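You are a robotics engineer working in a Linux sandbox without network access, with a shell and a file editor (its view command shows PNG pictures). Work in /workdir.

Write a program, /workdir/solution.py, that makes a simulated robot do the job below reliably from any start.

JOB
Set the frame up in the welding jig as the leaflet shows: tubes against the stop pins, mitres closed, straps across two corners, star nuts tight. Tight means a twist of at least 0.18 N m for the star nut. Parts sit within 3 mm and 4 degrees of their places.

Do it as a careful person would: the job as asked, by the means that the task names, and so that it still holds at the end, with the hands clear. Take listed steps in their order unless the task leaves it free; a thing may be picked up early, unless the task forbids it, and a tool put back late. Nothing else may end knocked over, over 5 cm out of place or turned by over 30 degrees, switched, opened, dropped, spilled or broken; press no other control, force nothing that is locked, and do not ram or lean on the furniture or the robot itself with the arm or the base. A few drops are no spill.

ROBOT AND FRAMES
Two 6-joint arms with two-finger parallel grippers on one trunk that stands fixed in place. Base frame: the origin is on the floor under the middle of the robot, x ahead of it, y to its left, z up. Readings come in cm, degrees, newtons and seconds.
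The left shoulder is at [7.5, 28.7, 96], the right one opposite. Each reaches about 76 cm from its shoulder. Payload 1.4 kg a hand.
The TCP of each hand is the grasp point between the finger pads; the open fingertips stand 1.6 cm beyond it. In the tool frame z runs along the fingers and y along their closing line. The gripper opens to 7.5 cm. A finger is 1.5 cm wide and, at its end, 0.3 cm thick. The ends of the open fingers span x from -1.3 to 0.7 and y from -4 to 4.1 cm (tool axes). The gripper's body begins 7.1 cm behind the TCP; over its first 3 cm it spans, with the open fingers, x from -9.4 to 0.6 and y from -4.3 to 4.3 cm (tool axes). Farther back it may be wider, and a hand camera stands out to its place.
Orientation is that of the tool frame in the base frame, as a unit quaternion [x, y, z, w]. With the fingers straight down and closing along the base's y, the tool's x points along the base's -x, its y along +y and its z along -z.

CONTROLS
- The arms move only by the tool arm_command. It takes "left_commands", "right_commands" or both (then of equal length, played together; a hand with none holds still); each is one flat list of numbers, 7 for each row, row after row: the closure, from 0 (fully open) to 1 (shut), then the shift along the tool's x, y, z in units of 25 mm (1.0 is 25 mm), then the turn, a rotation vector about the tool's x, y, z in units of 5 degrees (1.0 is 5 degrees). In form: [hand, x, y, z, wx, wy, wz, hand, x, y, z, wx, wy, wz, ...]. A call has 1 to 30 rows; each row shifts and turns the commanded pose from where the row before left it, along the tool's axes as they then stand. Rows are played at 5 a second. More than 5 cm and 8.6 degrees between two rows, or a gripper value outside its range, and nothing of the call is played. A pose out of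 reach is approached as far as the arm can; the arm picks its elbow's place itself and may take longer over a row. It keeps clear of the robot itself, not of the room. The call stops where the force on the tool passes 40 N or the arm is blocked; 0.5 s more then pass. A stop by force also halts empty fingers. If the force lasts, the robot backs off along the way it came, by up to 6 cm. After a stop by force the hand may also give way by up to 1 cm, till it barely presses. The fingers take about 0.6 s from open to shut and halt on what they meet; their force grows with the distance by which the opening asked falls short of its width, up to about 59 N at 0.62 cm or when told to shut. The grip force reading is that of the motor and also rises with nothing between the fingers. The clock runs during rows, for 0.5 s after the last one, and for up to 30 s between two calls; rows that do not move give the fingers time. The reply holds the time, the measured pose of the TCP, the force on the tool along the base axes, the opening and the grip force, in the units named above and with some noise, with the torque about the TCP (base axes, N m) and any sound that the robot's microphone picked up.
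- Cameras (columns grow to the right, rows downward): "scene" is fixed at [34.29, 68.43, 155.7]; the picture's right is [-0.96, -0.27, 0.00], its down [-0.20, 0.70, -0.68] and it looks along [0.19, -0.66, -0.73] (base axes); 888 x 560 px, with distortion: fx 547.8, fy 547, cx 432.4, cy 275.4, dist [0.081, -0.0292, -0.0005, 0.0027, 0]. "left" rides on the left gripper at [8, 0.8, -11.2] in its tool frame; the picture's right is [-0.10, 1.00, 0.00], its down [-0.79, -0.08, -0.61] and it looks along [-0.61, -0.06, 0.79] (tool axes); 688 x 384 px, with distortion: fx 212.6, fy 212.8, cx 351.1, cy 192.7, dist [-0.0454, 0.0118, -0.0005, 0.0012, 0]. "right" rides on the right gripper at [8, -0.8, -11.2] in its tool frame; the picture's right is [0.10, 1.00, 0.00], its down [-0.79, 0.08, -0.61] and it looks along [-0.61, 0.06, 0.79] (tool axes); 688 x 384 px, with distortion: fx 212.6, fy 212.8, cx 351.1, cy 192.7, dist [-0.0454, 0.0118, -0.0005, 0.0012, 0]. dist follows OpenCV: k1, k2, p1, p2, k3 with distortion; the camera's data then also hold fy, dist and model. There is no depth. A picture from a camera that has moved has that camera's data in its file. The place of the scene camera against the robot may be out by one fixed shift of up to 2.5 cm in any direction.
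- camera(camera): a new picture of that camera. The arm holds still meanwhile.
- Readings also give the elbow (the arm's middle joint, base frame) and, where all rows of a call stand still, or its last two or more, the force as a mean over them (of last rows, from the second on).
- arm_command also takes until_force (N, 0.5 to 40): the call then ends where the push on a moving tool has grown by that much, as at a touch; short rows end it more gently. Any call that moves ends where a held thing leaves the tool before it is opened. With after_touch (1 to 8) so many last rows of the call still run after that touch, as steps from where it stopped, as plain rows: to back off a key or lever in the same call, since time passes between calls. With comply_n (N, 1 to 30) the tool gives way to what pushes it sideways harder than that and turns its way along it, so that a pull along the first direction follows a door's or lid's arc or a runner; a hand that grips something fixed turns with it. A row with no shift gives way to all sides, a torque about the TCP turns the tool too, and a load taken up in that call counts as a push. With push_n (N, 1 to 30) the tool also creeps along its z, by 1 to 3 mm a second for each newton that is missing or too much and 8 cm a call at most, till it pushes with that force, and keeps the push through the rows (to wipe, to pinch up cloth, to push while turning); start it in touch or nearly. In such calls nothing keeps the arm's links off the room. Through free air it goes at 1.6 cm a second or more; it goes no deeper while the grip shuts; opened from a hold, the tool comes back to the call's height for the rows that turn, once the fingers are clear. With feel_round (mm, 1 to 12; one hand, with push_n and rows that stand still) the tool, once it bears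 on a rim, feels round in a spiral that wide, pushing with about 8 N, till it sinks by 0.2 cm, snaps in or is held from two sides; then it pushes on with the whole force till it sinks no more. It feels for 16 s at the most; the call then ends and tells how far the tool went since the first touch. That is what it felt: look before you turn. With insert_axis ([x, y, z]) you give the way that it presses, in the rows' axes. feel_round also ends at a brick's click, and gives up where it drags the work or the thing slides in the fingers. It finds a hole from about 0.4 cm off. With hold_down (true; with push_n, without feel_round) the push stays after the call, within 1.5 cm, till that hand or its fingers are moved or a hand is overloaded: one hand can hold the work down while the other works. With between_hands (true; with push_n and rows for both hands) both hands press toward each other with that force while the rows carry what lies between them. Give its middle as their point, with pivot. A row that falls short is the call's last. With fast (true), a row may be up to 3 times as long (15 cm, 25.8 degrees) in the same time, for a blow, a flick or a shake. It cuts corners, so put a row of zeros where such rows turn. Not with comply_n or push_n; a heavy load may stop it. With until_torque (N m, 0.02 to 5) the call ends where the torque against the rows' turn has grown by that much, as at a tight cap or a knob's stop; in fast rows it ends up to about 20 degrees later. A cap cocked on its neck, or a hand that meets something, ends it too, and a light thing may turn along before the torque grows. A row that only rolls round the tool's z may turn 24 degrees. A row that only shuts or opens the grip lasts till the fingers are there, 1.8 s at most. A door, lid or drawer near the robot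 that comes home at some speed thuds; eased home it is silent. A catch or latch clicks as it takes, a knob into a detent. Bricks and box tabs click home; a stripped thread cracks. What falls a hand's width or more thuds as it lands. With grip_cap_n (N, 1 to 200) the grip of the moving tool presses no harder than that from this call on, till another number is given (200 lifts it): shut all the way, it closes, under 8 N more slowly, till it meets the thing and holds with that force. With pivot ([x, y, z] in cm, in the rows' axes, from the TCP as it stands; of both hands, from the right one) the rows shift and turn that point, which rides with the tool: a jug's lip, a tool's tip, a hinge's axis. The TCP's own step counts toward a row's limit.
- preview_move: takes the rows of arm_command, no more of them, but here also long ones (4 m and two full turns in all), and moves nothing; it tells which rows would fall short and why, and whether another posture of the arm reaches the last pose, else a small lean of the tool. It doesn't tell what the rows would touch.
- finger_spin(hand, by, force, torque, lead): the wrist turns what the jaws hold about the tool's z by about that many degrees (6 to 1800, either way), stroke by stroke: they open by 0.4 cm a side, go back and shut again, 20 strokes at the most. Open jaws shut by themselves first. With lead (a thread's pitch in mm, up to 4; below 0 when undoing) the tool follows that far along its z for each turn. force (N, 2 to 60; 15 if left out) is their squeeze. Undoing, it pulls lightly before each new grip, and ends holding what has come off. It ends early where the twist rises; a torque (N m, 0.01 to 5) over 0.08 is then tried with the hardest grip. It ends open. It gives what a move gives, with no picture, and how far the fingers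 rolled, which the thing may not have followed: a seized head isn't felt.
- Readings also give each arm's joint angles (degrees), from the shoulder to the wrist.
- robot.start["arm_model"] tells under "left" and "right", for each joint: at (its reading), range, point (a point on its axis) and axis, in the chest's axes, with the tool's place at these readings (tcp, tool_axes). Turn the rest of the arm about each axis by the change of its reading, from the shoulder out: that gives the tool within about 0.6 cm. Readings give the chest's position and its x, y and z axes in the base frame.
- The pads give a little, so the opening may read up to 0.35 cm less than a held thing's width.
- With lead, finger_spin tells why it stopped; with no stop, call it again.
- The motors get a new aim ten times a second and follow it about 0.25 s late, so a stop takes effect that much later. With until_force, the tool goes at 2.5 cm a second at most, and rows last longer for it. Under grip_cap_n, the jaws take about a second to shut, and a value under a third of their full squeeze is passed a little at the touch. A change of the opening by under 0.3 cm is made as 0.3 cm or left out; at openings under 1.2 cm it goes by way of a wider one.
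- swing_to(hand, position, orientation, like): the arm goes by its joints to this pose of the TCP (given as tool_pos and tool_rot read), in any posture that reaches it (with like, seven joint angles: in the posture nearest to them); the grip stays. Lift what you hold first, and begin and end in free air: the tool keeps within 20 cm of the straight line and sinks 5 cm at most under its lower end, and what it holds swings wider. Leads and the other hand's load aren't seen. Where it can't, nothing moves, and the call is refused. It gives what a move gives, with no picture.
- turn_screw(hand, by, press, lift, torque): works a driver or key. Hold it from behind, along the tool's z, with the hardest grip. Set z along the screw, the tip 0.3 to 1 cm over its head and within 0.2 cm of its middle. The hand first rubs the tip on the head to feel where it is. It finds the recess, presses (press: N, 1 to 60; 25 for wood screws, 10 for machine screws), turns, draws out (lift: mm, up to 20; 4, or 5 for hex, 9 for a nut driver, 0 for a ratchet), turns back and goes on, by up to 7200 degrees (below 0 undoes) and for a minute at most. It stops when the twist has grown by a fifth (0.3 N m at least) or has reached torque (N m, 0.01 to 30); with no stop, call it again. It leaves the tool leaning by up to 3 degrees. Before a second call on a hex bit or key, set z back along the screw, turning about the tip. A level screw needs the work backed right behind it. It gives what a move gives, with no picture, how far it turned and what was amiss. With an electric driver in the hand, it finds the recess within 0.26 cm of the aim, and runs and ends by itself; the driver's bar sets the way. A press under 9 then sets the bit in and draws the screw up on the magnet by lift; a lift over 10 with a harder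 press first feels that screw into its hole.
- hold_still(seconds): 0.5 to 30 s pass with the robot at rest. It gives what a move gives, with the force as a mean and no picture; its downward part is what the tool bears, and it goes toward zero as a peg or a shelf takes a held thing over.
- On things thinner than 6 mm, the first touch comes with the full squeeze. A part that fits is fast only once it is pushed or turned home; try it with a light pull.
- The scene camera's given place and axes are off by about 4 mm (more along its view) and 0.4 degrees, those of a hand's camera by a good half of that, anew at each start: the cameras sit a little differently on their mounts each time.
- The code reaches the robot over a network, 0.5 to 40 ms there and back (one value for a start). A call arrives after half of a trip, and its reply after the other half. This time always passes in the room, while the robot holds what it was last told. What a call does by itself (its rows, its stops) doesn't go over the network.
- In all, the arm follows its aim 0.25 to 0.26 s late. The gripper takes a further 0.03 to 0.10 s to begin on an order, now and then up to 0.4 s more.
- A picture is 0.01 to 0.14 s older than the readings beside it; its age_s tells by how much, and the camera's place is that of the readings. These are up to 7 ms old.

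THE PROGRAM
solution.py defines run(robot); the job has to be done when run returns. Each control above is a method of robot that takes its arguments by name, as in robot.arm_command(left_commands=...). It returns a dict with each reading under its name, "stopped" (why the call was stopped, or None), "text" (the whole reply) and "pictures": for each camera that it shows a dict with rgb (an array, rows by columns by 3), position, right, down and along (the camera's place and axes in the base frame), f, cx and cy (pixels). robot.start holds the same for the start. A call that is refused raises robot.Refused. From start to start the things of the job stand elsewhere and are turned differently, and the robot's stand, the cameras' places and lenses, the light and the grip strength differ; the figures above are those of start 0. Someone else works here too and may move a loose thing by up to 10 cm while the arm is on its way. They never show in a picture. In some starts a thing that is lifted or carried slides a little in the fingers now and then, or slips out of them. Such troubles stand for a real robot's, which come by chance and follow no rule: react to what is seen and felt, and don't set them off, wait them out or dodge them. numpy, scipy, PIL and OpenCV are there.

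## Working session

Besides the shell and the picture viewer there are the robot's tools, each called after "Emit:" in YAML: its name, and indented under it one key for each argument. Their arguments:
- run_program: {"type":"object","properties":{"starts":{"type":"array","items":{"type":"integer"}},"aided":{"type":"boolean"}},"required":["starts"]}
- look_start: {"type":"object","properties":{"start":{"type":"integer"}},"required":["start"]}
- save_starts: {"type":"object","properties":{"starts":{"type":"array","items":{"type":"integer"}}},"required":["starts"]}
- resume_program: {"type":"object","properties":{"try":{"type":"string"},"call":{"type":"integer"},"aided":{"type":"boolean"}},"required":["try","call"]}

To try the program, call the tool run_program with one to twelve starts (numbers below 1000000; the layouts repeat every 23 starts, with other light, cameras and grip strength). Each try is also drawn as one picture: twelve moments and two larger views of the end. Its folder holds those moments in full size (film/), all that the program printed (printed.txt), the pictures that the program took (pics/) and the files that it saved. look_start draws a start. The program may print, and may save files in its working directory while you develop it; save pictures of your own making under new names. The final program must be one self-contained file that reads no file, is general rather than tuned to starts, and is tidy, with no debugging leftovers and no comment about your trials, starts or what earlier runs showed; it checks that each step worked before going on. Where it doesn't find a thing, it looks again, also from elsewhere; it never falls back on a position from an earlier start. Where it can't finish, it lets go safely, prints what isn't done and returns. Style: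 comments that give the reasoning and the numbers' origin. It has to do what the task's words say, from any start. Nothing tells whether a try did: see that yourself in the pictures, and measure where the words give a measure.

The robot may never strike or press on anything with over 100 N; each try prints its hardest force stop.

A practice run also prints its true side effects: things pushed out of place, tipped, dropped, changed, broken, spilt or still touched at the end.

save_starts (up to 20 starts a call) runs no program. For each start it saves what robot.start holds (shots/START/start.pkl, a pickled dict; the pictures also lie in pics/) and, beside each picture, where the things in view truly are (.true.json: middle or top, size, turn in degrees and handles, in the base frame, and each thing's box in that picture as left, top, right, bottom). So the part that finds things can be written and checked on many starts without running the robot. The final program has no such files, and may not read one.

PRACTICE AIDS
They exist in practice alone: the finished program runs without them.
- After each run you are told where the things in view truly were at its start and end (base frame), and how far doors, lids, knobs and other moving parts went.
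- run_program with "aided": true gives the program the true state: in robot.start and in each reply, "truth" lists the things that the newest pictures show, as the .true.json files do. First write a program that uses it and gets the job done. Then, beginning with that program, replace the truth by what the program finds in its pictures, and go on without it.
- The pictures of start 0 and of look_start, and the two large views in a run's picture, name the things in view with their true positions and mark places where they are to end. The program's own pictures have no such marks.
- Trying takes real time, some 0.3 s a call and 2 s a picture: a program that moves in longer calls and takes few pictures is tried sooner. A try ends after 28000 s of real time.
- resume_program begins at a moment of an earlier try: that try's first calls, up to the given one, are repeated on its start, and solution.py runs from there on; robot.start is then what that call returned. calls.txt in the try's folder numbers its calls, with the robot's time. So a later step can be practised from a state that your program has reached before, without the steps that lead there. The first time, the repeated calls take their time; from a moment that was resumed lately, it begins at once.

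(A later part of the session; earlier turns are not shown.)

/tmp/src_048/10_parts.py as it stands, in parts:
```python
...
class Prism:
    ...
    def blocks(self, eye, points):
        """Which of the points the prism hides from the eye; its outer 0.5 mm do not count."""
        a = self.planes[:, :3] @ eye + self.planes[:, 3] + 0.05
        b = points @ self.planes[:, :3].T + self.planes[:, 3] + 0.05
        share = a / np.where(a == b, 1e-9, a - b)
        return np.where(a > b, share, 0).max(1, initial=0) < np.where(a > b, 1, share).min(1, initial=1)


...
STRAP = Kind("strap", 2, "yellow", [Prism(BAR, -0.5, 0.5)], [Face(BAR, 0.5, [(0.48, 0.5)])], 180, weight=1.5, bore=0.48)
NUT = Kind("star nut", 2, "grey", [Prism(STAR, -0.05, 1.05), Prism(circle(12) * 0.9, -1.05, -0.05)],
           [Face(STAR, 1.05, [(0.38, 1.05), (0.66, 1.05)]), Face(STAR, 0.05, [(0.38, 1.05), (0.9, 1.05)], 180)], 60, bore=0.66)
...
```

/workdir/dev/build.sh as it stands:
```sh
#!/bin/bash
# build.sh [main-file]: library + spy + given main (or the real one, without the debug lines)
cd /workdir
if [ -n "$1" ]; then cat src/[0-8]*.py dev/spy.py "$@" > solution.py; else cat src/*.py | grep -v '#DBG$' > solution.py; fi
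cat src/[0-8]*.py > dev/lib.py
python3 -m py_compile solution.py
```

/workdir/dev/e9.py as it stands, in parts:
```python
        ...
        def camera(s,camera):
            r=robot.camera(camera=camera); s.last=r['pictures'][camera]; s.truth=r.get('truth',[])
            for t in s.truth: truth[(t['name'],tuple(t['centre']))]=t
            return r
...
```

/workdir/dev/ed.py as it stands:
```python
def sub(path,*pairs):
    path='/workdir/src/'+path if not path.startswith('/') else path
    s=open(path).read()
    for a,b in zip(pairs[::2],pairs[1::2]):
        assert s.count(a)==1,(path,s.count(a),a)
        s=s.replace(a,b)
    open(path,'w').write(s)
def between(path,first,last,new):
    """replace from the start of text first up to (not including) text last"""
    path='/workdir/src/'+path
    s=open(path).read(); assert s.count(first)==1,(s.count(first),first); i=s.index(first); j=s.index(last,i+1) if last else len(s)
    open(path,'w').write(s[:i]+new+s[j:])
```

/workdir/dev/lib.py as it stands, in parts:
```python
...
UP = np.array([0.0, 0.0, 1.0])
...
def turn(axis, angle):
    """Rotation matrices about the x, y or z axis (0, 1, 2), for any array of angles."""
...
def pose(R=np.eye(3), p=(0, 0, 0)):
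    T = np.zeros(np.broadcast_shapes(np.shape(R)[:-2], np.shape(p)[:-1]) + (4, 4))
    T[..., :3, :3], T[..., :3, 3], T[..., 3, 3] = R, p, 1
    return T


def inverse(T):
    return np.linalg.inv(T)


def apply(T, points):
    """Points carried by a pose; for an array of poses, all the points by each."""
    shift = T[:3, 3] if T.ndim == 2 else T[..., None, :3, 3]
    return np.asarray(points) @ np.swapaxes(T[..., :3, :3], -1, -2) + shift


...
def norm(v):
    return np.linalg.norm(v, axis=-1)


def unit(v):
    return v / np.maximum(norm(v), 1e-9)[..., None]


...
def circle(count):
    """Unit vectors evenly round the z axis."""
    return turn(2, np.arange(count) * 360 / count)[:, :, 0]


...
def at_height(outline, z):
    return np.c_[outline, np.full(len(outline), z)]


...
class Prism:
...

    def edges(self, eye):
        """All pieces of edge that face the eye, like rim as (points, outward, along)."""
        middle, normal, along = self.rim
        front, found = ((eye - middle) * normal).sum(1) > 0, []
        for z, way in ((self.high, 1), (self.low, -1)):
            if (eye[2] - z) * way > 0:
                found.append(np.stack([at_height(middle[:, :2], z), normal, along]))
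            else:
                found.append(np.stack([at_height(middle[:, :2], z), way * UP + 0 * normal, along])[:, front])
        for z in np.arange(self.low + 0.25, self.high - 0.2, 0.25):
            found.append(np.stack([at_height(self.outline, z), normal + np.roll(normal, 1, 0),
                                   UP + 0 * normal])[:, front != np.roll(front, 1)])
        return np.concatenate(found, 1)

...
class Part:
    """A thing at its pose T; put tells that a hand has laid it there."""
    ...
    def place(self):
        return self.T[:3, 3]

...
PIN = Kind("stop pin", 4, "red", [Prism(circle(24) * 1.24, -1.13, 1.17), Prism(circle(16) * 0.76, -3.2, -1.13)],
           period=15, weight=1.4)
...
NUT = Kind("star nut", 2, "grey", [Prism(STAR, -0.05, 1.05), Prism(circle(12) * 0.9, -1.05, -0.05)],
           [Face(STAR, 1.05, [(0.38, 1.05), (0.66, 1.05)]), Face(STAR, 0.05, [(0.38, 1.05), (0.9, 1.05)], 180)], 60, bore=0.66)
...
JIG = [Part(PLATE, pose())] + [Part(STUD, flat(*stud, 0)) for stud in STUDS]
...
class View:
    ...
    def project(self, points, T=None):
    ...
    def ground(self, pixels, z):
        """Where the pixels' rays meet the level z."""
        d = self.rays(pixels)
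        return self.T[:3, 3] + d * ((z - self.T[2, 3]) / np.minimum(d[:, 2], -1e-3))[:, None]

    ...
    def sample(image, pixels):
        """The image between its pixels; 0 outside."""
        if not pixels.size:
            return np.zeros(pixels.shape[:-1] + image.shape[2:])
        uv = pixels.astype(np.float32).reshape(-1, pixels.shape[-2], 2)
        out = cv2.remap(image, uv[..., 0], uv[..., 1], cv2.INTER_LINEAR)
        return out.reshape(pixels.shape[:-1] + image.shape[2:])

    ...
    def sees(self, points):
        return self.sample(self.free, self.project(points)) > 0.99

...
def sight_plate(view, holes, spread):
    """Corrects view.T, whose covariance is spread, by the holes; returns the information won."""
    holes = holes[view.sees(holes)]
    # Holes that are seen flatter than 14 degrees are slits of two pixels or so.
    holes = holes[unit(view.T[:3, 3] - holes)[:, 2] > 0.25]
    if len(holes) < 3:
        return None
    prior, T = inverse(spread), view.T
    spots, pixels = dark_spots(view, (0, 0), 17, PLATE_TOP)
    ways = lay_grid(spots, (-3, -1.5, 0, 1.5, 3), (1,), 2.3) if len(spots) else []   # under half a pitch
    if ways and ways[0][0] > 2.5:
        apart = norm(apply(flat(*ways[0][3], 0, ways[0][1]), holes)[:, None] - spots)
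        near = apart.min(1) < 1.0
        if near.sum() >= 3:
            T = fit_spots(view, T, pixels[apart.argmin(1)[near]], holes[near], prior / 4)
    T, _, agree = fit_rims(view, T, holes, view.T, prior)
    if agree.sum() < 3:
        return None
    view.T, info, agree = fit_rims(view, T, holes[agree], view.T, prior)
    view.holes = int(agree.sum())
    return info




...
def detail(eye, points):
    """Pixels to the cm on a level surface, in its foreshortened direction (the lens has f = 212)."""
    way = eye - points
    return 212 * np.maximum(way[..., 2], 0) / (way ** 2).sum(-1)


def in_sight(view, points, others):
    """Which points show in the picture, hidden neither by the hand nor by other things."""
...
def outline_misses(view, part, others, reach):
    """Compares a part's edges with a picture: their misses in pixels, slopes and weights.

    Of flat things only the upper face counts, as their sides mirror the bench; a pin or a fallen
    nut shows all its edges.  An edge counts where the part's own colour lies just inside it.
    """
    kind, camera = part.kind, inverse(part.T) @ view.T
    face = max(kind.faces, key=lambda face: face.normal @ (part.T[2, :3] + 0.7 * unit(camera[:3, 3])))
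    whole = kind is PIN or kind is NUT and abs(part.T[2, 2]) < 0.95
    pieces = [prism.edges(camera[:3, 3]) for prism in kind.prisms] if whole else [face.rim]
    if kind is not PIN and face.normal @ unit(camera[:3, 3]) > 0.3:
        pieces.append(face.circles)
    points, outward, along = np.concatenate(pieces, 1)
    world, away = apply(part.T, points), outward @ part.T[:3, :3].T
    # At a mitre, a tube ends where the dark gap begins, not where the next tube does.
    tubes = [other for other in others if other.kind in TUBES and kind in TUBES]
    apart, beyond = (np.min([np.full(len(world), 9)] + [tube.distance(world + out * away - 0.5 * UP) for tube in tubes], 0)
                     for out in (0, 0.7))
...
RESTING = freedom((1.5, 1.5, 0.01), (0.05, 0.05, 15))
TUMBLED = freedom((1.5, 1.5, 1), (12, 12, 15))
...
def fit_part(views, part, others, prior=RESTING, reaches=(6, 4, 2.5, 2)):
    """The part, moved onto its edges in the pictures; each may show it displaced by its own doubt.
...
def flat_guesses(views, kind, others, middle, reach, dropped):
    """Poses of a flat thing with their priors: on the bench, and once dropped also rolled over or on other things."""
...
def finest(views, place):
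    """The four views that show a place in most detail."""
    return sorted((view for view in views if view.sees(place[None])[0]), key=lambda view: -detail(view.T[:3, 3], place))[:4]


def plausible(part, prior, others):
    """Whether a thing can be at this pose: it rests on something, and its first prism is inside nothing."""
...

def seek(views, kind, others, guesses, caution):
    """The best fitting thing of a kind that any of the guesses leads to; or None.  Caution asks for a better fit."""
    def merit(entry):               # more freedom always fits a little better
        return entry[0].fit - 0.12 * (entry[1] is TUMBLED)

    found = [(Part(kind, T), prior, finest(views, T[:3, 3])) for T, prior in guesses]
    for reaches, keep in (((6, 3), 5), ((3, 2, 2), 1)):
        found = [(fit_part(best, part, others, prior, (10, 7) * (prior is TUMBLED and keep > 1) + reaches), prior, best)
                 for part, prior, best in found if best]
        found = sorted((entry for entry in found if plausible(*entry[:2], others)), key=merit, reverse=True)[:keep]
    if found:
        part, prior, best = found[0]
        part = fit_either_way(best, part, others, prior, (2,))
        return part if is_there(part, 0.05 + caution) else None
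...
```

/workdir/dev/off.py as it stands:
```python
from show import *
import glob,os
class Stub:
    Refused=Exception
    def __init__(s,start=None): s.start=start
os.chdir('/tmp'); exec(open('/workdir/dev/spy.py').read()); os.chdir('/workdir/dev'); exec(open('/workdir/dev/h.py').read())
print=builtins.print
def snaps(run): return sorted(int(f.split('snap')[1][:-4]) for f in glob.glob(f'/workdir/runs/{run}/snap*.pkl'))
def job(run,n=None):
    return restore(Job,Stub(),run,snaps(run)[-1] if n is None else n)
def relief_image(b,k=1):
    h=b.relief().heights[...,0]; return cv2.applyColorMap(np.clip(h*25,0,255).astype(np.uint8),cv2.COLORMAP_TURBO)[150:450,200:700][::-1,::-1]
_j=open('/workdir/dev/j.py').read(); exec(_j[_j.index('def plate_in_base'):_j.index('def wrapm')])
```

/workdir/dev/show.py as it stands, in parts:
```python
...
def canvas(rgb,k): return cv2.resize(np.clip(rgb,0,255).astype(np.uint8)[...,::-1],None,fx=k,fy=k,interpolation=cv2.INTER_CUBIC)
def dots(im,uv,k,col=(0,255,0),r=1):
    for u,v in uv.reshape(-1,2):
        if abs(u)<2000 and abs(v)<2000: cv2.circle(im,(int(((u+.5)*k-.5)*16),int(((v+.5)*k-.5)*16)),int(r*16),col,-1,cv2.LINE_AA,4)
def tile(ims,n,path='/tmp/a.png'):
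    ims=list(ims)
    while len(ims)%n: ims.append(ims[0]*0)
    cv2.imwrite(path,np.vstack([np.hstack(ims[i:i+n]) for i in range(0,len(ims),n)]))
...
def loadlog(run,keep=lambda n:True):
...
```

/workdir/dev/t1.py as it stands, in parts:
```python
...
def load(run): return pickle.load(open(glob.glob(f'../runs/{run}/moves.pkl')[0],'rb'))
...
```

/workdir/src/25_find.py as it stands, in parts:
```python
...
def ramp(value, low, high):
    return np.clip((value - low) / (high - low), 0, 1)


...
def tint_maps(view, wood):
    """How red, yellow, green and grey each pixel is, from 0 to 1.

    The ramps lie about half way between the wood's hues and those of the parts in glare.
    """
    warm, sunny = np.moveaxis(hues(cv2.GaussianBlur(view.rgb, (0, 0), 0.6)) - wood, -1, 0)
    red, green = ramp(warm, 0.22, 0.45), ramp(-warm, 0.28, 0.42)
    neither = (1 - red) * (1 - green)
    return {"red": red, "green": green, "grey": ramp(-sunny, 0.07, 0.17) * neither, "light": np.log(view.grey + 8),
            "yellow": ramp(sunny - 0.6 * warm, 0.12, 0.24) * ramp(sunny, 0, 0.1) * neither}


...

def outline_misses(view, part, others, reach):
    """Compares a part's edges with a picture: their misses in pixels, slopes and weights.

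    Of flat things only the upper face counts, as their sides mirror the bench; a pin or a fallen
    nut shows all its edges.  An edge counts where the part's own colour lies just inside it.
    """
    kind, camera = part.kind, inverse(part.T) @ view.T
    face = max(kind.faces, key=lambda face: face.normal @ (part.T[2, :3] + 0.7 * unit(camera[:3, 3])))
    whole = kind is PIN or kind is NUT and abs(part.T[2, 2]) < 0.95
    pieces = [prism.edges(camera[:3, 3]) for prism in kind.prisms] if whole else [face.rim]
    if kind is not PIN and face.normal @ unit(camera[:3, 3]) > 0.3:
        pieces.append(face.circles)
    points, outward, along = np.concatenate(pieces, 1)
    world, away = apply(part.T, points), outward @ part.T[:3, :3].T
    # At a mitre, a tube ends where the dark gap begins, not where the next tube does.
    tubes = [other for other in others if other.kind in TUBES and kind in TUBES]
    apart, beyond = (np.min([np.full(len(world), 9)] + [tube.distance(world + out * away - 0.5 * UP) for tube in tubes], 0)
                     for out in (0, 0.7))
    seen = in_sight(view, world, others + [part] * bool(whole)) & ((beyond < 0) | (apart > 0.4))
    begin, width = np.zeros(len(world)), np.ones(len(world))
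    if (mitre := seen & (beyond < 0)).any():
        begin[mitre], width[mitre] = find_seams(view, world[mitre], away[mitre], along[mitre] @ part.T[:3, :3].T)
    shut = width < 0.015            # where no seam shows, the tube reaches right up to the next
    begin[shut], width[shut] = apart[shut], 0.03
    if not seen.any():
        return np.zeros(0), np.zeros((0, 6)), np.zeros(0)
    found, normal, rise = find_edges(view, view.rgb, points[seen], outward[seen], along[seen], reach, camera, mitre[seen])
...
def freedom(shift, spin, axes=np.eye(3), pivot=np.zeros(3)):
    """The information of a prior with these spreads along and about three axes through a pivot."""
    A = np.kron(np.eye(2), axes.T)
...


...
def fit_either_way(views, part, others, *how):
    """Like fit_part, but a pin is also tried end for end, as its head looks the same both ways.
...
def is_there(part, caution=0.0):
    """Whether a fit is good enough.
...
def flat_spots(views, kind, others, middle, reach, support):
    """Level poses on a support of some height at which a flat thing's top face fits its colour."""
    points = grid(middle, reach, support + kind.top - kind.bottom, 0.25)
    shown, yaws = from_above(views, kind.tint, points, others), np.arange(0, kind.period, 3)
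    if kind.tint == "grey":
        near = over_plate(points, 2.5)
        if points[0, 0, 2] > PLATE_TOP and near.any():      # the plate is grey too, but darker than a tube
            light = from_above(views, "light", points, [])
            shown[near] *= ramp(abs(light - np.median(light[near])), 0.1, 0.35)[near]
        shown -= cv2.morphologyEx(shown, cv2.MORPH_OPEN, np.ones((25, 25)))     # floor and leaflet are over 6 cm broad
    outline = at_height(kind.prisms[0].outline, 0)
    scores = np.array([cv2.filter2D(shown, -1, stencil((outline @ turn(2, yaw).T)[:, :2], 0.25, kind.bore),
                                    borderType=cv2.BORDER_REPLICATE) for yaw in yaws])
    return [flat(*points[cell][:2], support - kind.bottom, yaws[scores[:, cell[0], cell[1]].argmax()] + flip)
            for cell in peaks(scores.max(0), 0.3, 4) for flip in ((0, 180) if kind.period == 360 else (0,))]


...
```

```bash
cd /workdir/dev; cp -r ../src /tmp/src_050; cat > /tmp/e.py <<'E'
import sys; sys.path.insert(0,'/workdir/dev')
from ed import *
sub('10_parts','''    def edges(self, eye):
        """All pieces of edge that face the eye, like rim as (points, outward, along)."""
        middle, normal, along = self.rim
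        front, found = ((eye - middle) * normal).sum(1) > 0, []
        for z, way in ((self.high, 1), (self.low, -1)):
            if (eye[2] - z) * way > 0:
                found.append(np.stack([at_height(middle[:, :2], z), normal, along]))
''','''    def edges(self, eye, inner=True):
        """The pieces of its contour for an eye, and its inner edges, like rim as (points, outward, along)."""
        middle, normal, along = self.rim
        front, found = ((eye - middle) * normal).sum(1) > 0, []
        for z, way in ((self.high, 1), (self.low, -1)):
            if (eye[2] - z) * way > 0:
                found.append(np.stack([at_height(middle[:, :2], z), normal, along])[:, inner | ~front])
''')
sub('25_find','''prism.edges(camera[:3, 3]) for prism''','''prism.edges(camera[:3, 3], kind is PIN) for prism''',
'''    Of flat things only the upper face counts, as their sides mirror the bench; a pin or a fallen
    nut shows all its edges.  An edge counts where the part's own colour lies just inside it.
''','''    Of flat things only the upper face counts, as their sides mirror the bench; a pin shows all its
    edges, a fallen nut its contour.  An edge counts where the part's own colour lies just inside it.
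''',
'''def seek(views''','''def right_way_up(views, nut, others):
    """Whether a nut shows its brass ring in its top, where that fills a fifth of the disc tested, and none in its boss."""
    for side in (1, -1):
        disc = apply(nut.T, np.vstack([radius * circle(12) for radius in (0.4, 0.65, 0.9)]) + side * NUT.top * UP)
        brass = [view.sample(view.tints["yellow"], view.project(disc)).mean() for view in views
                 if side * nut.T[:3, 2] @ unit(view.T[:3, 3] - nut.place) > 0.5 and in_sight(view, disc, others).all()]
        if brass and (max(brass) > 0.07) != (side > 0):
            return False
    return True


def seek(views''',
'''        found = sorted((entry for entry in found if plausible(*entry[:2], others)), key=merit, reverse=True)[:keep]
''','''        found = [(part, prior, best) for part, prior, best in found
                 if plausible(part, prior, others) and (kind is not NUT or right_way_up(best, part, others))]
        found = sorted(found, key=merit, reverse=True)[:keep]
''')
sub('20_view','view.holes = int(agree.sum())','view.holes = int(agree.sum())  #DBG')
E
cat ed.py; python3 /tmp/e.py; cd ..; dev/build.sh dev/h.py dev/j.py; cd dev; (timeout 560 python3 x4.py nut 049_start105 049_start108 049_start104 > /tmp/x4a.txt 2>&1 &) ; timeout 560 python3 x4.py nut 049_start106 049_start109 049_start107 > /tmp/x4b.txt 2>&1; sleep 20; cut -c1-200 /tmp/x4a.txt /tmp/x4b.txt
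```

```text
def sub(path,*pairs):
    path='/workdir/src/'+path if not path.startswith('/') else path
    s=open(path).read()
    for a,b in zip(pairs[::2],pairs[1::2]):
        assert s.count(a)==1,(path,s.count(a),a)
        s=s.replace(a,b)
    open(path,'w').write(s)
def between(path,first,last,new):
    """replace from the start of text first up to (not including) text last"""
    path='/workdir/src/'+path
    s=open(path).read(); assert s.count(first)==1,(s.count(first),first); i=s.index(first); j=s.index(last,i+1) if last else len(s)
    open(path,'w').write(s[:i]+new+s[j:])
105 439 1 ok star nut [-11.9 -32.7   1.5] 0.55/164 tilt 45 vs 50 3s
105 456 1 PHANTOM star nut [ 7.5 11.9  3.8] 0.57/65 tilt 0 vs 41 6s
105 470 1 missing star nut {(-12.0, -33.0, 2.0, 45, 6)} 6s
105 556 1 missing star nut {(-12.0, -33.0, 2.0, 45, 0)} 7s
105 571 1 missing star nut {(-12.0, -33.0, 2.0, 45, 0)} 5s
105 584 1 missing star nut {(-12.0, -33.0, 2.0, 45, 0)} 6s
105 600 1 missing star nut {(-12.0, -33.0, 2.0, 45, 0)} 4s
105 616 1 missing star nut {(-12.0, -33.0, 2.0, 45, 3)} 7s
049_start105 ok, phantom, missed [1, 1, 1]
108 648 1 missing star nut {(2.0, -32.0, 1.0, 180, 8)} 7s
108 654 2 missing star nut {(2.0, -32.0, 1.0, 180, 8)} 6s
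108 666 1 missing star nut {(2.0, -32.0, 1.0, 180, 5)} 2s
108 699 1 missing star nut {(2.0, -32.0, 1.0, 180, 5)} 2s
108 710 1 ok star nut [  2.1 -31.7   1. ] 0.69/180 tilt 180 vs 167 6s
108 721 1 ok star nut [  1.  -31.2   1.1] 0.54/120 tilt 180 vs 0 6s
049_start108 ok, phantom, missed [2, 0, 4]
106 553 1 missing star nut {(-11.0, 8.0, 2.0, 90, 4)} 5s
106 567 1 missing star nut {(-11.0, 8.0, 2.0, 90, 7)} 4s
106 580 1 missing star nut {(-11.0, 8.0, 2.0, 90, 6)} 6s
106 593 1 missing star nut {(-11.0, 8.0, 2.0, 90, 5)} 4s
106 649 1 PHANTOM star nut [6.3 2.2 4.5] 0.61/64 tilt 90 vs 90 4s
106 664 1 missing star nut {(-11.0, 8.0, 2.0, 90, 7)} 4s
049_start106 ok, phantom, missed [0, 1, 5]
109 630 1 ok star nut [  1.6 -20.    1.8] 0.57/155 tilt 45 vs 49 4s
109 645 1 ok star nut [  1.6 -19.4   1.9] 0.65/59 tilt 45 vs 41 4s
109 657 1 ok star nut [  1.6 -20.    1.5] 0.59/158 tilt 45 vs 42 3s
109 670 1 missing star nut {(2.0, -20.0, 2.0, 45, 0)} 1s
109 678 2 missing star nut {(2.0, -20.0, 2.0, 45, 0)} 1s
109 692 1 missing star nut {(2.0, -20.0, 2.0, 45, 0)} 1s
109 703 1 missing star nut {(2.0, -20.0, 2.0, 45, 0)} 5s
109 714 1 ok star nut [  1.7 -20.1   1.4] 0.55/157 tilt 45 vs 40 5s
049_start109 ok, phantom, missed [4, 0, 0]
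107 571 1 PHANTOM star nut [  0.4 -35.1   1.1] 0.64/120  5s
049_start107 ok, phantom, missed [0, 1, 0]Traceback (most recent call last):
  File "/tmp/e.py", line 3, in <module>
    sub('10_parts','''    def edges(self, eye):
    ~~~^^^^^^^^^^^^^^^^^^^^^^^^^^^^^^^^^^^^^^^^
            """All pieces of edge that face the eye, like rim as (points, outward, along)."""
            ^^^^^^^^^^^^^^^^^^^^^^^^^^^^^^^^^^^^^^^^^^^^^^^^^^^^^^^^^^^^^^^^^^^^^^^^^^^^^^^^^
    ...<11 lines>...
                    found.append(np.stack([at_height(middle[:, :2], z), normal, along])[:, inner | ~front])
                    ^^^^^^^^^^^^^^^^^^^^^^^^^^^^^^^^^^^^^^^^^^^^^^^^^^^^^^^^^^^^^^^^^^^^^^^^^^^^^^^^^^^^^^^
    ''')
    ^^^^
  File "/workdir/dev/ed.py", line 3, in sub
    s=open(path).read()
      ~~~~^^^^^^
FileNotFoundError: [Errno 2] No such file or directory: '/workdir/src/10_parts'
```

```bash
cd /workdir/dev; sed -i "s/sub('\([0-9a-z_]*\)',/sub('\1.py',/" /tmp/e.py; python3 /tmp/e.py && cd .. && dev/build.sh dev/h.py dev/j.py; cd /workdir/dev; cat > nuts.sh <<'E'
cd /workdir; dev/build.sh dev/h.py dev/j.py; cd dev
timeout 560 python3 x4.py nut 049_start105 049_start108 > /tmp/x4a.txt 2>&1 &
timeout 560 python3 x4.py nut 049_start106 049_start109 049_start107 > /tmp/x4b.txt 2>&1; wait; cut -c1-200 /tmp/x4a.txt /tmp/x4b.txt | grep -v ', [0-3])}'
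E
bash nuts.sh
```

```text
grep: (standard input): binary file matches
```

```bash
cd /workdir/dev; sed -i 's/grep -v/grep -av/' nuts.sh; cat /tmp/x4a.txt /tmp/x4b.txt | tr -d '\000' | cut -c1-200 | grep -av ', [0-3])}'
```

```text
105 439 1 ok star nut [-11.9 -32.7   1.5] 0.54/130 tilt 45 vs 48 4s
105 456 1 missing star nut {(-12.0, -33.0, 2.0, 45, 6)} 6s
105 470 1 missing star nut {(-12.0, -33.0, 2.0, 45, 6)} 6s
105 556 1 PHANTOM star nut [7.2 2.4 4.9] 0.54/53 tilt 0 vs 54 6s
049_start105 ok, phantom, missed [1, 1, 2]
108 648 1 missing star nut {(2.0, -32.0, 1.0, 180, 8)} 6s
108 654 2 missing star nut {(2.0, -32.0, 1.0, 180, 8)} 5s
108 666 1 missing star nut {(2.0, -32.0, 1.0, 180, 5)} 2s
108 699 1 missing star nut {(2.0, -32.0, 1.0, 180, 5)} 2s
108 710 1 ok star nut [  2.1 -31.6   1. ] 0.70/180 tilt 180 vs 168 5s
108 721 1 missing star nut {(2.0, -32.0, 1.0, 180, 5)} 6s
049_start108 ok, phantom, missed [1, 0, 5]
104 413 2 missing star nut {(1.0, -20.0, 1.0, 0, 9)} 8s
104 430 3 missing star nut {(1.0, -20.0, 1.0, 0, 9)} 7s
049_start104 ok, phantom, missed [1, 0, 3]
106 553 1 missing star nut {(-11.0, 8.0, 2.0, 90, 4)} 5s
106 567 1 missing star nut {(-11.0, 8.0, 2.0, 90, 7)} 4s
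106 580 1 missing star nut {(-11.0, 8.0, 2.0, 90, 6)} 6s
106 593 1 missing star nut {(-11.0, 8.0, 2.0, 90, 5)} 3s
106 649 1 PHANTOM star nut [7.6 0.7 5.7] 0.59/51 tilt 90 vs 82 4s
106 664 1 PHANTOM star nut [-5.  12.2  5. ] 0.58/33 tilt 90 vs 65 3s
049_start106 ok, phantom, missed [0, 2, 4]
109 630 1 ok star nut [  1.6 -20.    1.7] 0.62/120 tilt 45 vs 48 4s
109 645 1 ok star nut [  1.6 -19.5   1.8] 0.68/48 tilt 45 vs 42 3s
109 657 1 ok star nut [  1.6 -20.    1.5] 0.60/127 tilt 45 vs 46 3s
109 714 1 ok star nut [  1.6 -20.1   1.5] 0.58/128 tilt 45 vs 46 4s
049_start109 ok, phantom, missed [4, 0, 0]
107 571 1 PHANTOM star nut [  0.4 -35.1   1.1] 0.64/120  4s
049_start107 ok, phantom, missed [0, 1, 0]
```

```bash
cd /workdir/dev; pkill -f x4.py; cat > y4.py <<'E'
from off import *
import pickle,sys
def case(run,n,p,cnt=3):
    LL=pickle.load(open(f'/workdir/runs/{run}/log.pkl','rb')); ns=[e['n'] for e in LL if e['n']<=n][-cnt:]
    views=loadlog(run,lambda x:x in ns); p=np.array(p); others=JIG+[q for q in views[-1].parts if q.kind is not NUT or norm(q.place-p)>3 and q.T[2,2]>.99]
    aims=np.array([v.ground([(344,150)],1.5)[0] for v in views]); mid=np.median(aims,0)[:2]
    g=flat_guesses(views,NUT,others,mid,(22,22),True)
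    print(run,n,'mid',mid.round(),'guesses',len(g),'details',[round(float(detail(v.T[:3,3],p)*v.sees(p[None])[0]),1) for v in views])
    print('  spots',sorted({tuple(T[:3,3].round(1).tolist()) for T,_ in g},key=lambda x:norm(x-p))[:5])
    res=[]
    for T,prior in g:
        if norm(T[:2,3]-p[:2])<3:
            vs=finest(views,T[:3,3]); f=fit_part(vs,Part(NUT,T),others,prior,(10,7)*(prior is TUMBLED)+(6,3)); f2=fit_part(vs,f,others,prior,(3,2,2))
            res.append((round(f.fit,2),round(f2.fit,2),f2.seen,f2.place.round(1).tolist(),round(f2.T[2,2],2),'TR'[prior is RESTING],plausible(f,prior,others),right_way_up(vs,f,others)))
    res.sort(key=lambda r:-r[0])
    for r in res[:3]+[r for r in res[3:] if r[-1] and r[-2]][:2]: print('   ',*r)
if __name__=='__main__':
  for a in (('049_start105',456,(-11.9,-32.7,1.5)),('049_start105',470,(-11.9,-32.7,1.5)),('049_start108',648,(1.9,-31.6,1.05)),('049_start108',721,(1.9,-31.6,1.05)),('049_start106',567,(-11.1,7.9,1.9)),('049_start106',664,(-11.1,7.9,1.9))): case(*a)
E
python3 y4.py
```

```text
049_start105 456 mid [ 7. -6.] guesses 328 details [0.0, 4.7, 6.1]
  spots [(-6.9, -14.2, 2.4), (-6.1, -14.5, 3.6), (5.9, -13.7, 5.6), (-1.6, -8.5, 5.6), (-2.1, -7.7, 3.6)]
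049_start105 470 mid [-9. -7.] guesses 324 details [6.1, 0.0, 0.0]
  spots [(-20.1, -18.1, 1.0), (-20.8, -12.8, 3.6), (-20.8, -12.3, 2.4), (-21.1, -12.1, 1.0), (-7.8, -8.6, 2.4)]
049_start108 648 mid [  3. -26.] guesses 298 details [6.8, 0.0, 8.3]
  spots [(1.7, -31.6, 1.0), (1.0, -31.9, 2.4), (0.5, -31.9, 3.6), (-7.3, -17.6, 5.6), (8.0, -13.4, 2.4)]
    0.52 0.5 120 [1.5, -31.6, 1.9] -1.0 T False True
    0.51 0.5 120 [1.5, -31.6, 1.9] -1.0 T False True
    0.5 0.5 120 [1.5, -31.6, 1.9] -1.0 T False True
    0.46 0.43 155 [1.6, -31.4, 1.7] -0.88 T True True
    0.46 0.41 154 [1.5, -31.5, 1.7] -0.87 T True True
049_start108 721 mid [ -9. -27.] guesses 342 details [0.0, 4.7, 4.0]
  spots [(1.0, -31.0, 1.0), (-0.3, -30.5, 2.4), (-1.5, -30.0, 3.6), (-1.8, -15.3, 5.6), (-4.5, -14.5, 3.6)]
    0.6 0.54 120 [1.0, -31.2, 1.1] 1.0 R True False
    0.55 0.46 129 [0.9, -31.3, 1.4] 0.94 T True False
    0.53 0.5 120 [1.2, -31.4, 1.1] 0.95 T True False
    0.48 0.37 106 [0.4, -30.8, 1.5] 0.07 T True True
    0.48 0.41 120 [0.6, -31.3, 1.5] 0.21 T True True
049_start106 567 mid [9. 7.] guesses 368 details [5.9, 5.7, 6.7]
  spots [(-11.7, 7.9, 1.0), (-2.7, -2.4, 2.4), (2.1, 7.4, 3.6), (2.3, 7.6, 2.4), (-2.4, -6.6, 2.4)]
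    0.41 0.41 135 [-11.0, 7.9, 2.1] -0.01 T True True
    0.4 0.38 130 [-11.3, 8.2, 1.8] 0.77 T False True
    0.39 0.31 141 [-11.1, 7.6, 1.9] 0.89 T False True
    0.37 0.31 150 [-11.6, 8.0, 2.1] 0.41 T True True
    0.36 0.33 163 [-11.3, 8.1, 2.6] 0.54 T True True
049_start106 664 mid [ 8. -2.] guesses 300 details [7.2, 0.0, 6.1]
  spots [(-11.5, 7.9, 1.0), (-6.0, 13.4, 2.4), (-5.3, 12.6, 3.6), (2.7, 2.6, 2.4), (-1.5, -5.9, 5.6)]
    0.48 0.42 67 [-10.6, 7.6, 2.6] 0.25 T False True
    0.45 0.38 74 [-10.9, 7.3, 2.1] 0.07 T False True
    0.44 0.37 133 [-10.7, 7.8, 2.8] -0.86 T False False
    0.38 0.35 91 [-10.9, 8.0, 2.2] 0.02 T True True
    0.31 0.3 107 [-11.3, 7.2, 2.4] 0.49 T True True
```

```bash
cd /workdir/dev; cat > /tmp/e.py <<'E'
import sys; sys.path.insert(0,'/workdir/dev')
from ed import *
sub('25_find.py','kind is NUT and abs(part.T[2, 2]) < 0.95','kind is NUT and part.T[2, 2] < 0.95')
E
python3 /tmp/e.py; cd ..; dev/build.sh dev/h.py dev/j.py; cd dev; cat > y5.py <<'E'
from off import *
import pickle,sys
core=np.vstack([r*circle(8)+z*UP for r in (0.9,1.2) for z in (0.2,0.8)])
def dark(vs,f,others):
    out=[]
    for v in vs:
        pts=apply(f.T,core); s=in_sight(v,pts,others)
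        if s.sum()>8: out.append(np.percentile(v.sample(v.grey,v.project(pts[s])),75)/np.median(v.grey[v.free>.5]))
    return np.round(out,2).tolist()
def case(run,n,p,cnt=3):
    LL=pickle.load(open(f'/workdir/runs/{run}/log.pkl','rb')); ns=[e['n'] for e in LL if e['n']<=n][-cnt:]
    views=loadlog(run,lambda x:x in ns); p=np.array(p); others=JIG+[q for q in views[-1].parts if q.kind is not NUT or norm(q.place-p)>3 and q.T[2,2]>.99 and q.place[2]!=3.65]
    aims=np.array([v.ground([(344,150)],1.5)[0] for v in views]); mid=np.median(aims,0)[:2]
    g=flat_guesses(views,NUT,others,mid,(25,30),True); res=[]
    for T,prior in g:
        vs=finest(views,T[:3,3])
        if vs:
            f=fit_part(vs,Part(NUT,T),others,prior,(10,7)*(prior is TUMBLED)+(6,3))
            if plausible(f,prior,others) and right_way_up(vs,f,others): res.append((f,prior,vs))
    res.sort(key=lambda r:-r[0].fit); print(run,n)
    for real in (True,False):
        for f,prior,vs in [r for r in res if (norm(r[0].place-p)<2)==real][:2 if real else 3]:
            print('   ','real' if real else 'phan',round(f.fit,2),f.seen,f.place.round(1),round(f.T[2,2],2),'TR'[prior is RESTING],dark(vs,f,others))
A=[('049_start105',439,(-11.9,-32.7,1.5)),('049_start105',556,(-11.9,-32.7,1.5)),('049_start108',648,(1.9,-31.6,1.05)),('049_start108',721,(1.9,-31.6,1.05)),('049_start106',567,(-11.1,7.9,1.9)),('049_start106',649,(-11.1,7.9,1.9)),('049_start106',664,(-11.1,7.9,1.9)),('049_start109',657,(1.7,-20.1,1.5))]
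if __name__=='__main__':
  for a in A: case(*a)
E
python3 y5.py
```

```text
049_start105 439
    real 0.56 131 [-11.9 -32.7   1.5] 0.67 T [0.3799999952316284, 0.3199999928474426]
    real 0.42 118 [-12.1 -32.7   2. ] 0.55 T [0.3100000023841858, 0.30000001192092896]
    phan 0.49 61 [  6.8 -15.8   3.8] 0.61 T [0.7099999785423279]
    phan 0.33 44 [  7.5 -15.5   4.2] 0.5 T [0.699999988079071]
    phan 0.31 79 [  5.8 -16.5   3.4] -0.27 T [0.6899999976158142]
049_start105 556
    phan 0.61 51 [2.5 4.8 5.6] 0.44 T [0.3100000023841858]
    phan 0.54 59 [-3.3  0.4  6. ] 0.04 T [0.46000000834465027]
    phan 0.51 46 [-3.9  0.8  4.9] 0.52 T [0.46000000834465027]
049_start108 648
    real 0.54 154 [  1.7 -31.6   1.5] -1.0 T [0.36000001430511475, 0.4099999964237213]
    real 0.54 149 [  1.7 -31.6   1.6] -1.0 T [0.3400000035762787, 0.3799999952316284]
    phan 0.37 123 [ 1.8 -5.1  4.9] -0.24 T [0.4399999976158142, 0.5799999833106995, 0.5699999928474426]
    phan 0.36 186 [-4.3 -8.8  6.7] 0.12 T [0.5799999833106995, 0.49000000953674316, 0.5400000214576721]
    phan 0.36 153 [ 3.2 -1.2  4.6] -0.19 T [0.36000001430511475, 0.46000000834465027, 0.4399999976158142]
049_start108 721
    real 0.48 100 [  0.4 -31.2   1.7] 0.27 T [0.46000000834465027, 0.6100000143051147]
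    real 0.48 104 [  0.6 -30.8   1.4] 0.14 T [0.49000000953674316, 0.5]
    phan 0.47 123 [ -0.  -30.9   2.1] 0.16 T [0.41999998688697815, 0.5]
    phan 0.44 116 [  0.1 -30.6   2. ] 0.41 T [0.5299999713897705, 0.6399999856948853]
    phan 0.43 106 [  0.  -30.9   2.1] 0.29 T [0.4699999988079071, 0.6200000047683716]
049_start106 567
    real 0.39 171 [-11.3   7.9   2.5] 0.48 T [0.4000000059604645, 0.4300000071525574, 0.4300000071525574]
    real 0.38 139 [-11.6   8.    2. ] 0.42 T [0.38999998569488525, 0.4099999964237213, 0.41999998688697815]
    phan 0.5 67 [-2.6 -5.7  6.1] 0.37 T [0.3199999928474426]
    phan 0.48 60 [2.5 9.2 5.3] 0.09 T [0.5600000023841858]
    phan 0.45 54 [-2.  -7.4  5. ] -0.27 T [0.1899999976158142]
049_start106 649
    real 0.45 54 [-11.7   8.6   1.5] 0.51 T [0.4300000071525574]
    real 0.43 54 [-11.7   8.5   1.7] 0.5 T [0.44999998807907104]
    phan 0.53 68 [7.4 1.5 5.1] 0.05 T [0.5799999833106995]
    phan 0.53 54 [7.4 1.9 4.2] 0.73 T [0.6600000262260437]
    phan 0.53 50 [31.   1.5  2.3] -0.54 T [1.2699999809265137]
049_start106 664
    real 0.38 91 [-10.9   8.    2.2] -0.0 T [0.46000000834465027, 0.30000001192092896]
    real 0.31 111 [-11.2   7.    2.7] 0.43 T [0.6000000238418579, 0.4399999976158142]
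    phan 0.59 37 [-5.4 12.7  4.1] 0.6 T [0.5099999904632568]
    phan 0.56 32 [-5.3 12.6  4.2] 0.38 T [0.5099999904632568]
    phan 0.51 51 [-5.3 12.8  4.1] 0.55 T [0.5099999904632568]
049_start109 657
    real 0.63 129 [  1.6 -19.9   1.6] 0.72 T [0.44999998807907104, 0.4699999988079071]
    real 0.62 131 [  1.6 -19.9   1.6] 0.72 T [0.4399999976158142, 0.4699999988079071]
    phan 0.52 60 [ 29.5 -14.9   1. ] 1.0 R [0.6100000143051147]
    phan 0.49 54 [ 29.4 -13.8   1.2] 0.62 T [0.6000000238418579]
    phan 0.49 63 [ 27.6 -12.3   2.2] -0.04 T [1.3899999856948853]
```

```bash
cd /workdir/dev; cat > /tmp/e.py <<'E'
import sys; sys.path.insert(0,'/workdir/dev')
from ed import *
between('25_find.py','def seek(views',None,'''def seek(views, kind, others, guesses, caution):
    """The best fitting thing of a kind that any of the guesses leads to; or None.  Caution asks for a better fit."""
    def luck(part, prior):          # free to tumble, a fit catches about a dozen pieces of edge anywhere
        return 12 / max(part.seen, 12) * (prior is TUMBLED)

    def merit(entry):               # lying level is also likelier
        return entry[0].fit - luck(*entry[:2]) - 0.05 * (entry[1] is TUMBLED)

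    found = [(Part(kind, T), prior, finest(views, T[:3, 3])) for T, prior in guesses]
    for reaches, keep in (((6, 3), 5), ((3, 2, 2), 1)):
        found = [(fit_part(best, part, others, prior, (10, 7) * (prior is TUMBLED and keep > 1) + reaches), prior, best)
                 for part, prior, best in found if best]
        found = [(part, prior, best) for part, prior, best in found
                 if plausible(part, prior, others) and (kind is not NUT or right_way_up(best, part, others))]
        found = sorted(found, key=merit, reverse=True)[:keep]
    if found:
        part, prior, best = found[0]
        part = fit_either_way(best, part, others, prior, (2,))
        return part if is_there(part, max(luck(part, prior), 0.05) + caution) else None
''')
E
python3 /tmp/e.py; bash nuts.sh
```

```text
105 439 1 missing star nut {(-12.0, -33.0, 2.0, 45, 9)} 3s
105 456 1 missing star nut {(-12.0, -33.0, 2.0, 45, 6)} 6s
105 470 1 missing star nut {(-12.0, -33.0, 2.0, 45, 6)} 6s
049_start105 ok, phantom, missed [0, 0, 3]
108 648 1 missing star nut {(2.0, -32.0, 1.0, 180, 8)} 6s
108 654 2 missing star nut {(2.0, -32.0, 1.0, 180, 8)} 5s
108 666 1 missing star nut {(2.0, -32.0, 1.0, 180, 5)} 2s
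108 699 1 missing star nut {(2.0, -32.0, 1.0, 180, 5)} 2s
108 710 1 missing star nut {(2.0, -32.0, 1.0, 180, 5)} 5s
108 721 1 missing star nut {(2.0, -32.0, 1.0, 180, 5)} 5s
049_start108 ok, phantom, missed [0, 0, 6]
106 553 1 missing star nut {(-11.0, 8.0, 2.0, 90, 4)} 5s
106 567 1 missing star nut {(-11.0, 8.0, 2.0, 90, 7)} 4s
106 580 1 missing star nut {(-11.0, 8.0, 2.0, 90, 6)} 6s
106 593 1 missing star nut {(-11.0, 8.0, 2.0, 90, 5)} 3s
106 649 1 missing star nut {(-11.0, 8.0, 2.0, 90, 5)} 4s
106 664 1 missing star nut {(-11.0, 8.0, 2.0, 90, 7)} 4s
049_start106 ok, phantom, missed [0, 0, 6]
109 630 1 ok star nut [  1.6 -20.    1.7] 0.62/120 tilt 45 vs 48 4s
109 645 1 missing star nut {(2.0, -20.0, 2.0, 45, 4)} 4s
109 657 1 ok star nut [  1.6 -20.    1.5] 0.61/127 tilt 45 vs 45 3s
109 714 1 ok star nut [  1.6 -20.1   1.5] 0.58/128 tilt 45 vs 46 4s
049_start109 ok, phantom, missed [3, 0, 1]
107 571 1 PHANTOM star nut [  0.4 -35.1   1.1] 0.64/120  4s
049_start107 ok, phantom, missed [0, 1, 0]
```

```bash
cd /workdir/dev; cat > /tmp/e.py <<'E'
import sys; sys.path.insert(0,'/workdir/dev')
from ed import *
sub('25_find.py','''    def luck(part, prior):          # free to tumble, a fit catches about a dozen pieces of edge anywhere
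        return 12 / max(part.seen, 12) * (prior is TUMBLED)
''','''    def luck(part, prior):          # free to tumble, a fit catches some 15 pieces of edge anywhere
        return 15 / max(part.seen, 15) * (prior is TUMBLED)
''','is_there(part, max(luck(part, prior), 0.05) + caution)','is_there(part, max(luck(part, prior), 0.05 + caution))',
'- 0.05 * (entry[1] is TUMBLED)','- 0.04 * (entry[1] is TUMBLED)')
E
python3 /tmp/e.py; cd ..; dev/build.sh dev/h.py dev/j.py; cd dev; cat > y6.py <<'E'
from off import *
ims=[]
def draw(vs,f,others,p):
    for v in (vs*3)[:3]:
        im=canvas(v.rgb*1.6,4); cam=inverse(f.T)@v.T; g=fit_part([v],f,others,freedom((.01,.01,.01),(.01,.01,.01)),(3,2)); T=g.apparent
        pts=np.concatenate([pr.edges(cam[:3,3],False) for pr in NUT.prisms]+[NUT.faces[1].circles],1)[0]; w=apply(T,pts); w=w[in_sight(v,w,others+[Part(NUT,T)])]; dots(im,v.project(w),4,(0,255,0),1.0)
        u=v.project(f.place[None])[0]*4; s=int(4*212*3/norm(v.T[:3,3]-p)); ims.append(cv2.resize(cv2.getRectSubPix(im,(2*s,2*s),tuple(map(float,u))),(220,220)))
for run,lo,hi,p in (('049_start108',640,648,(1.9,-31.6,1.05)),('049_start108',640,654,(1.9,-31.6,1.05)),('049_start108',699,710,(1.9,-31.6,1.05)),('049_start108',710,721,(1.9,-31.6,1.05))):
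    views=loadlog(run,lambda n:lo<n<=hi); p=np.array(p); others=JIG+[q for q in views[-1].parts if q.kind is not NUT]; vs=finest(views,p); res=[]
    for yaw in (0,15,30,45):
        f=fit_part(vs,Part(NUT,pose(turn(0,180)@turn(2,yaw),p)),others,RESTING,(6,3,3,2,2)); res.append(f)
    print(run,hi,len(vs),[(round(f.fit,2),f.seen,f.place.round(1).tolist()) for f in res])
    draw(vs,max(res,key=lambda f:f.fit),others,p)
tile(ims,6)
E
python3 y6.py
```

```text
049_start108 648 2 [(np.float64(0.42), 156, [1.9, -31.5, 1.1]), (np.float64(0.42), 156, [1.9, -31.5, 1.1]), (np.float64(0.42), 156, [1.9, -31.5, 1.1]), (np.float64(0.41), 151, [1.8, -31.6, 1.1])]
049_start108 654 4 [(np.float64(0.41), 289, [1.8, -31.5, 1.1]), (np.float64(0.41), 289, [1.8, -31.5, 1.1]), (np.float64(0.41), 289, [1.8, -31.5, 1.1]), (np.float64(0.41), 288, [1.8, -31.5, 1.1])]
049_start108 710 3 [(np.float64(0.51), 226, [1.9, -31.6, 1.1]), (np.float64(0.52), 225, [1.9, -31.6, 1.1]), (np.float64(0.52), 227, [1.9, -31.6, 1.1]), (np.float64(0.47), 226, [2.0, -31.5, 1.1])]
049_start108 721 2 [(np.float64(0.52), 152, [2.0, -31.5, 1.1]), (np.float64(0.49), 151, [2.0, -31.5, 1.1]), (np.float64(0.48), 149, [1.9, -31.5, 1.1]), (np.float64(0.5), 153, [1.9, -31.5, 1.1])]
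```

View /tmp/a.png

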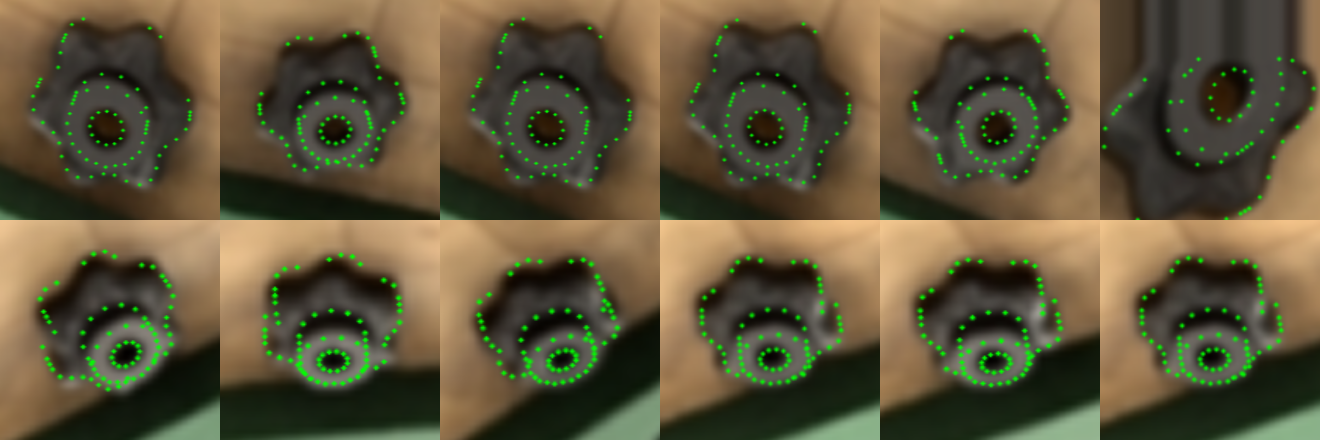

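```bash
cd /workdir/dev; cat > /tmp/e.py <<'E'
import sys; sys.path.insert(0,'/workdir/dev')
from ed import *
between('25_find.py','def outline_misses(','    world, away = apply','''def telling_edges(part, eye):
    """The edges by which an eye in a part's own frame knows it, in groups; the first bounds the part's colour.

    Of flat things only the upper face counts, as their sides mirror the bench.  A pin shows all its
    edges; a fallen nut, being black all over, only its contour.  Also says whether the part may hide some.
    """
    kind = part.kind
    if kind is PIN:
        return [prism.edges(eye) for prism in kind.prisms], True
    face = max(kind.faces, key=lambda face: face.normal @ (part.T[2, :3] + 0.7 * unit(eye)))
    circles = [face.circles] if face.normal @ unit(eye) > 0.3 else []
    if kind is NUT and part.T[2, 2] < 0.95:
        star, boss = (prism.edges(eye, inner=False) for prism in kind.prisms)
        return [star, boss[:, ~kind.prisms[0].blocks(eye, 2 * boss[0] - eye)]] + circles, True
    return [face.rim] + circles, False


def outline_misses(view, part, others, reach):
    """Compares a part's edges with a picture: their misses in pixels, slopes and weights.

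    An edge counts where the part's own colour lies just inside it.
    """
    kind, camera = part.kind, inverse(part.T) @ view.T
    pieces, whole = telling_edges(part, camera[:3, 3])
    points, outward, along = np.concatenate(pieces, 1)
''')
sub('25_find.py','[part] * bool(whole)','[part] * whole',
'''    return {"red": red, "green": green, "grey": ramp(-sunny, 0.07, 0.17) * neither, "light": np.log(view.grey + 8),
''','''    grey, light = ramp(-sunny, 0.07, 0.17) * neither, np.log(view.grey + 8)
    # Black takes on the bench's hue where that is all that lights it.
    black = np.maximum(grey, ramp(np.median(light) - light, 0.9, 1.3) * (1 - green))
    return {"red": red, "green": green, "grey": grey, "black": black, "light": light,
''','    if kind.tint == "grey":','    if kind.tint in ("grey", "black"):')
sub('10_parts.py','"star nut", 2, "grey"','"star nut", 2, "black"')
E
python3 /tmp/e.py; cd ..; dev/build.sh dev/h.py dev/j.py; cd dev; python3 y6.py;  bash nuts.sh
```

```text
049_start108 648 2 [(np.float64(0.49), 120, [1.8, -31.6, 1.1]), (np.float64(0.48), 120, [1.9, -31.6, 1.1]), (np.float64(0.49), 120, [1.8, -31.6, 1.1]), (np.float64(0.47), 119, [1.8, -31.5, 1.1])]
049_start108 654 4 [(np.float64(0.46), 221, [1.8, -31.5, 1.1]), (np.float64(0.46), 222, [1.8, -31.5, 1.1]), (np.float64(0.46), 222, [1.8, -31.5, 1.1]), (np.float64(0.46), 222, [1.8, -31.5, 1.1])]
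049_start108 710 3 [(np.float64(0.62), 181, [1.9, -31.6, 1.1]), (np.float64(0.62), 182, [1.9, -31.6, 1.1]), (np.float64(0.63), 182, [1.9, -31.6, 1.1]), (np.float64(0.62), 180, [1.9, -31.6, 1.1])]
049_start108 721 2 [(np.float64(0.61), 123, [1.9, -31.6, 1.1]), (np.float64(0.61), 124, [1.9, -31.6, 1.1]), (np.float64(0.61), 124, [1.9, -31.6, 1.1]), (np.float64(0.62), 123, [1.9, -31.5, 1.1])]
105 439 1 ok star nut [-11.9 -32.7   1.5] 0.66/129 tilt 45 vs 47 4s
105 456 1 missing star nut {(-12.0, -33.0, 2.0, 45, 6)} 6s
105 470 1 missing star nut {(-12.0, -33.0, 2.0, 45, 6)} 6s
049_start105 ok, phantom, missed [1, 0, 2]
108 648 1 missing star nut {(2.0, -32.0, 1.0, 180, 8)} 6s
108 654 2 missing star nut {(2.0, -32.0, 1.0, 180, 8)} 8s
108 666 1 missing star nut {(2.0, -32.0, 1.0, 180, 5)} 2s
108 699 1 ok star nut [  1.6 -31.7   1.6] 0.67/93 tilt 180 vs 175 2s
108 710 1 ok star nut [  1.7 -31.6   1.3] 0.73/183 tilt 180 vs 171 5s
108 721 1 ok star nut [  1.4 -31.3   1.7] 0.79/123 tilt 180 vs 171 4s
049_start108 ok, phantom, missed [3, 0, 3]
106 553 1 missing star nut {(-11.0, 8.0, 2.0, 90, 4)} 5s
106 567 1 ok star nut [-11.    8.    2.1] 0.60/104 tilt 90 vs 89 5s
106 580 1 ok star nut [-11.1   7.9   1.9] 0.56/100 tilt 90 vs 92 5s
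106 593 1 missing star nut {(-11.0, 8.0, 2.0, 90, 5)} 4s
106 649 1 missing star nut {(-11.0, 8.0, 2.0, 90, 5)} 6s
106 664 1 missing star nut {(-11.0, 8.0, 2.0, 90, 7)} 4s
049_start106 ok, phantom, missed [2, 0, 4]
109 630 1 ok star nut [  1.5 -20.    1.8] 0.70/120 tilt 45 vs 48 5s
109 645 1 missing star nut {(2.0, -20.0, 2.0, 45, 4)} 3s
109 657 1 PHANTOM star nut [-2.5  7.5  6.1] 0.74/21 tilt 0 vs 0 3s
109 670 1 ok star nut [-2.5  7.5  6.3] 0.59/19 tilt 0 vs 0 1s
109 678 2 ok star nut [-2.5  7.5  6.3] 0.62/43 tilt 0 vs 0 3s
109 692 1 PHANTOM star nut [-2.5  7.5  6.2] 0.63/41 tilt 0 vs 0 2s
109 703 1 PHANTOM star nut [-2.5  7.5  6.2] 0.65/29 tilt 0 vs 0 5s
109 714 1 ok star nut [  1.6 -20.    1.5] 0.72/127 tilt 45 vs 45 3s
049_start109 ok, phantom, missed [4, 3, 1]
107 571 1 PHANTOM star nut [-2.5  7.5  6.3] 0.67/32  5s
049_start107 ok, phantom, missed [0, 1, 0]
```

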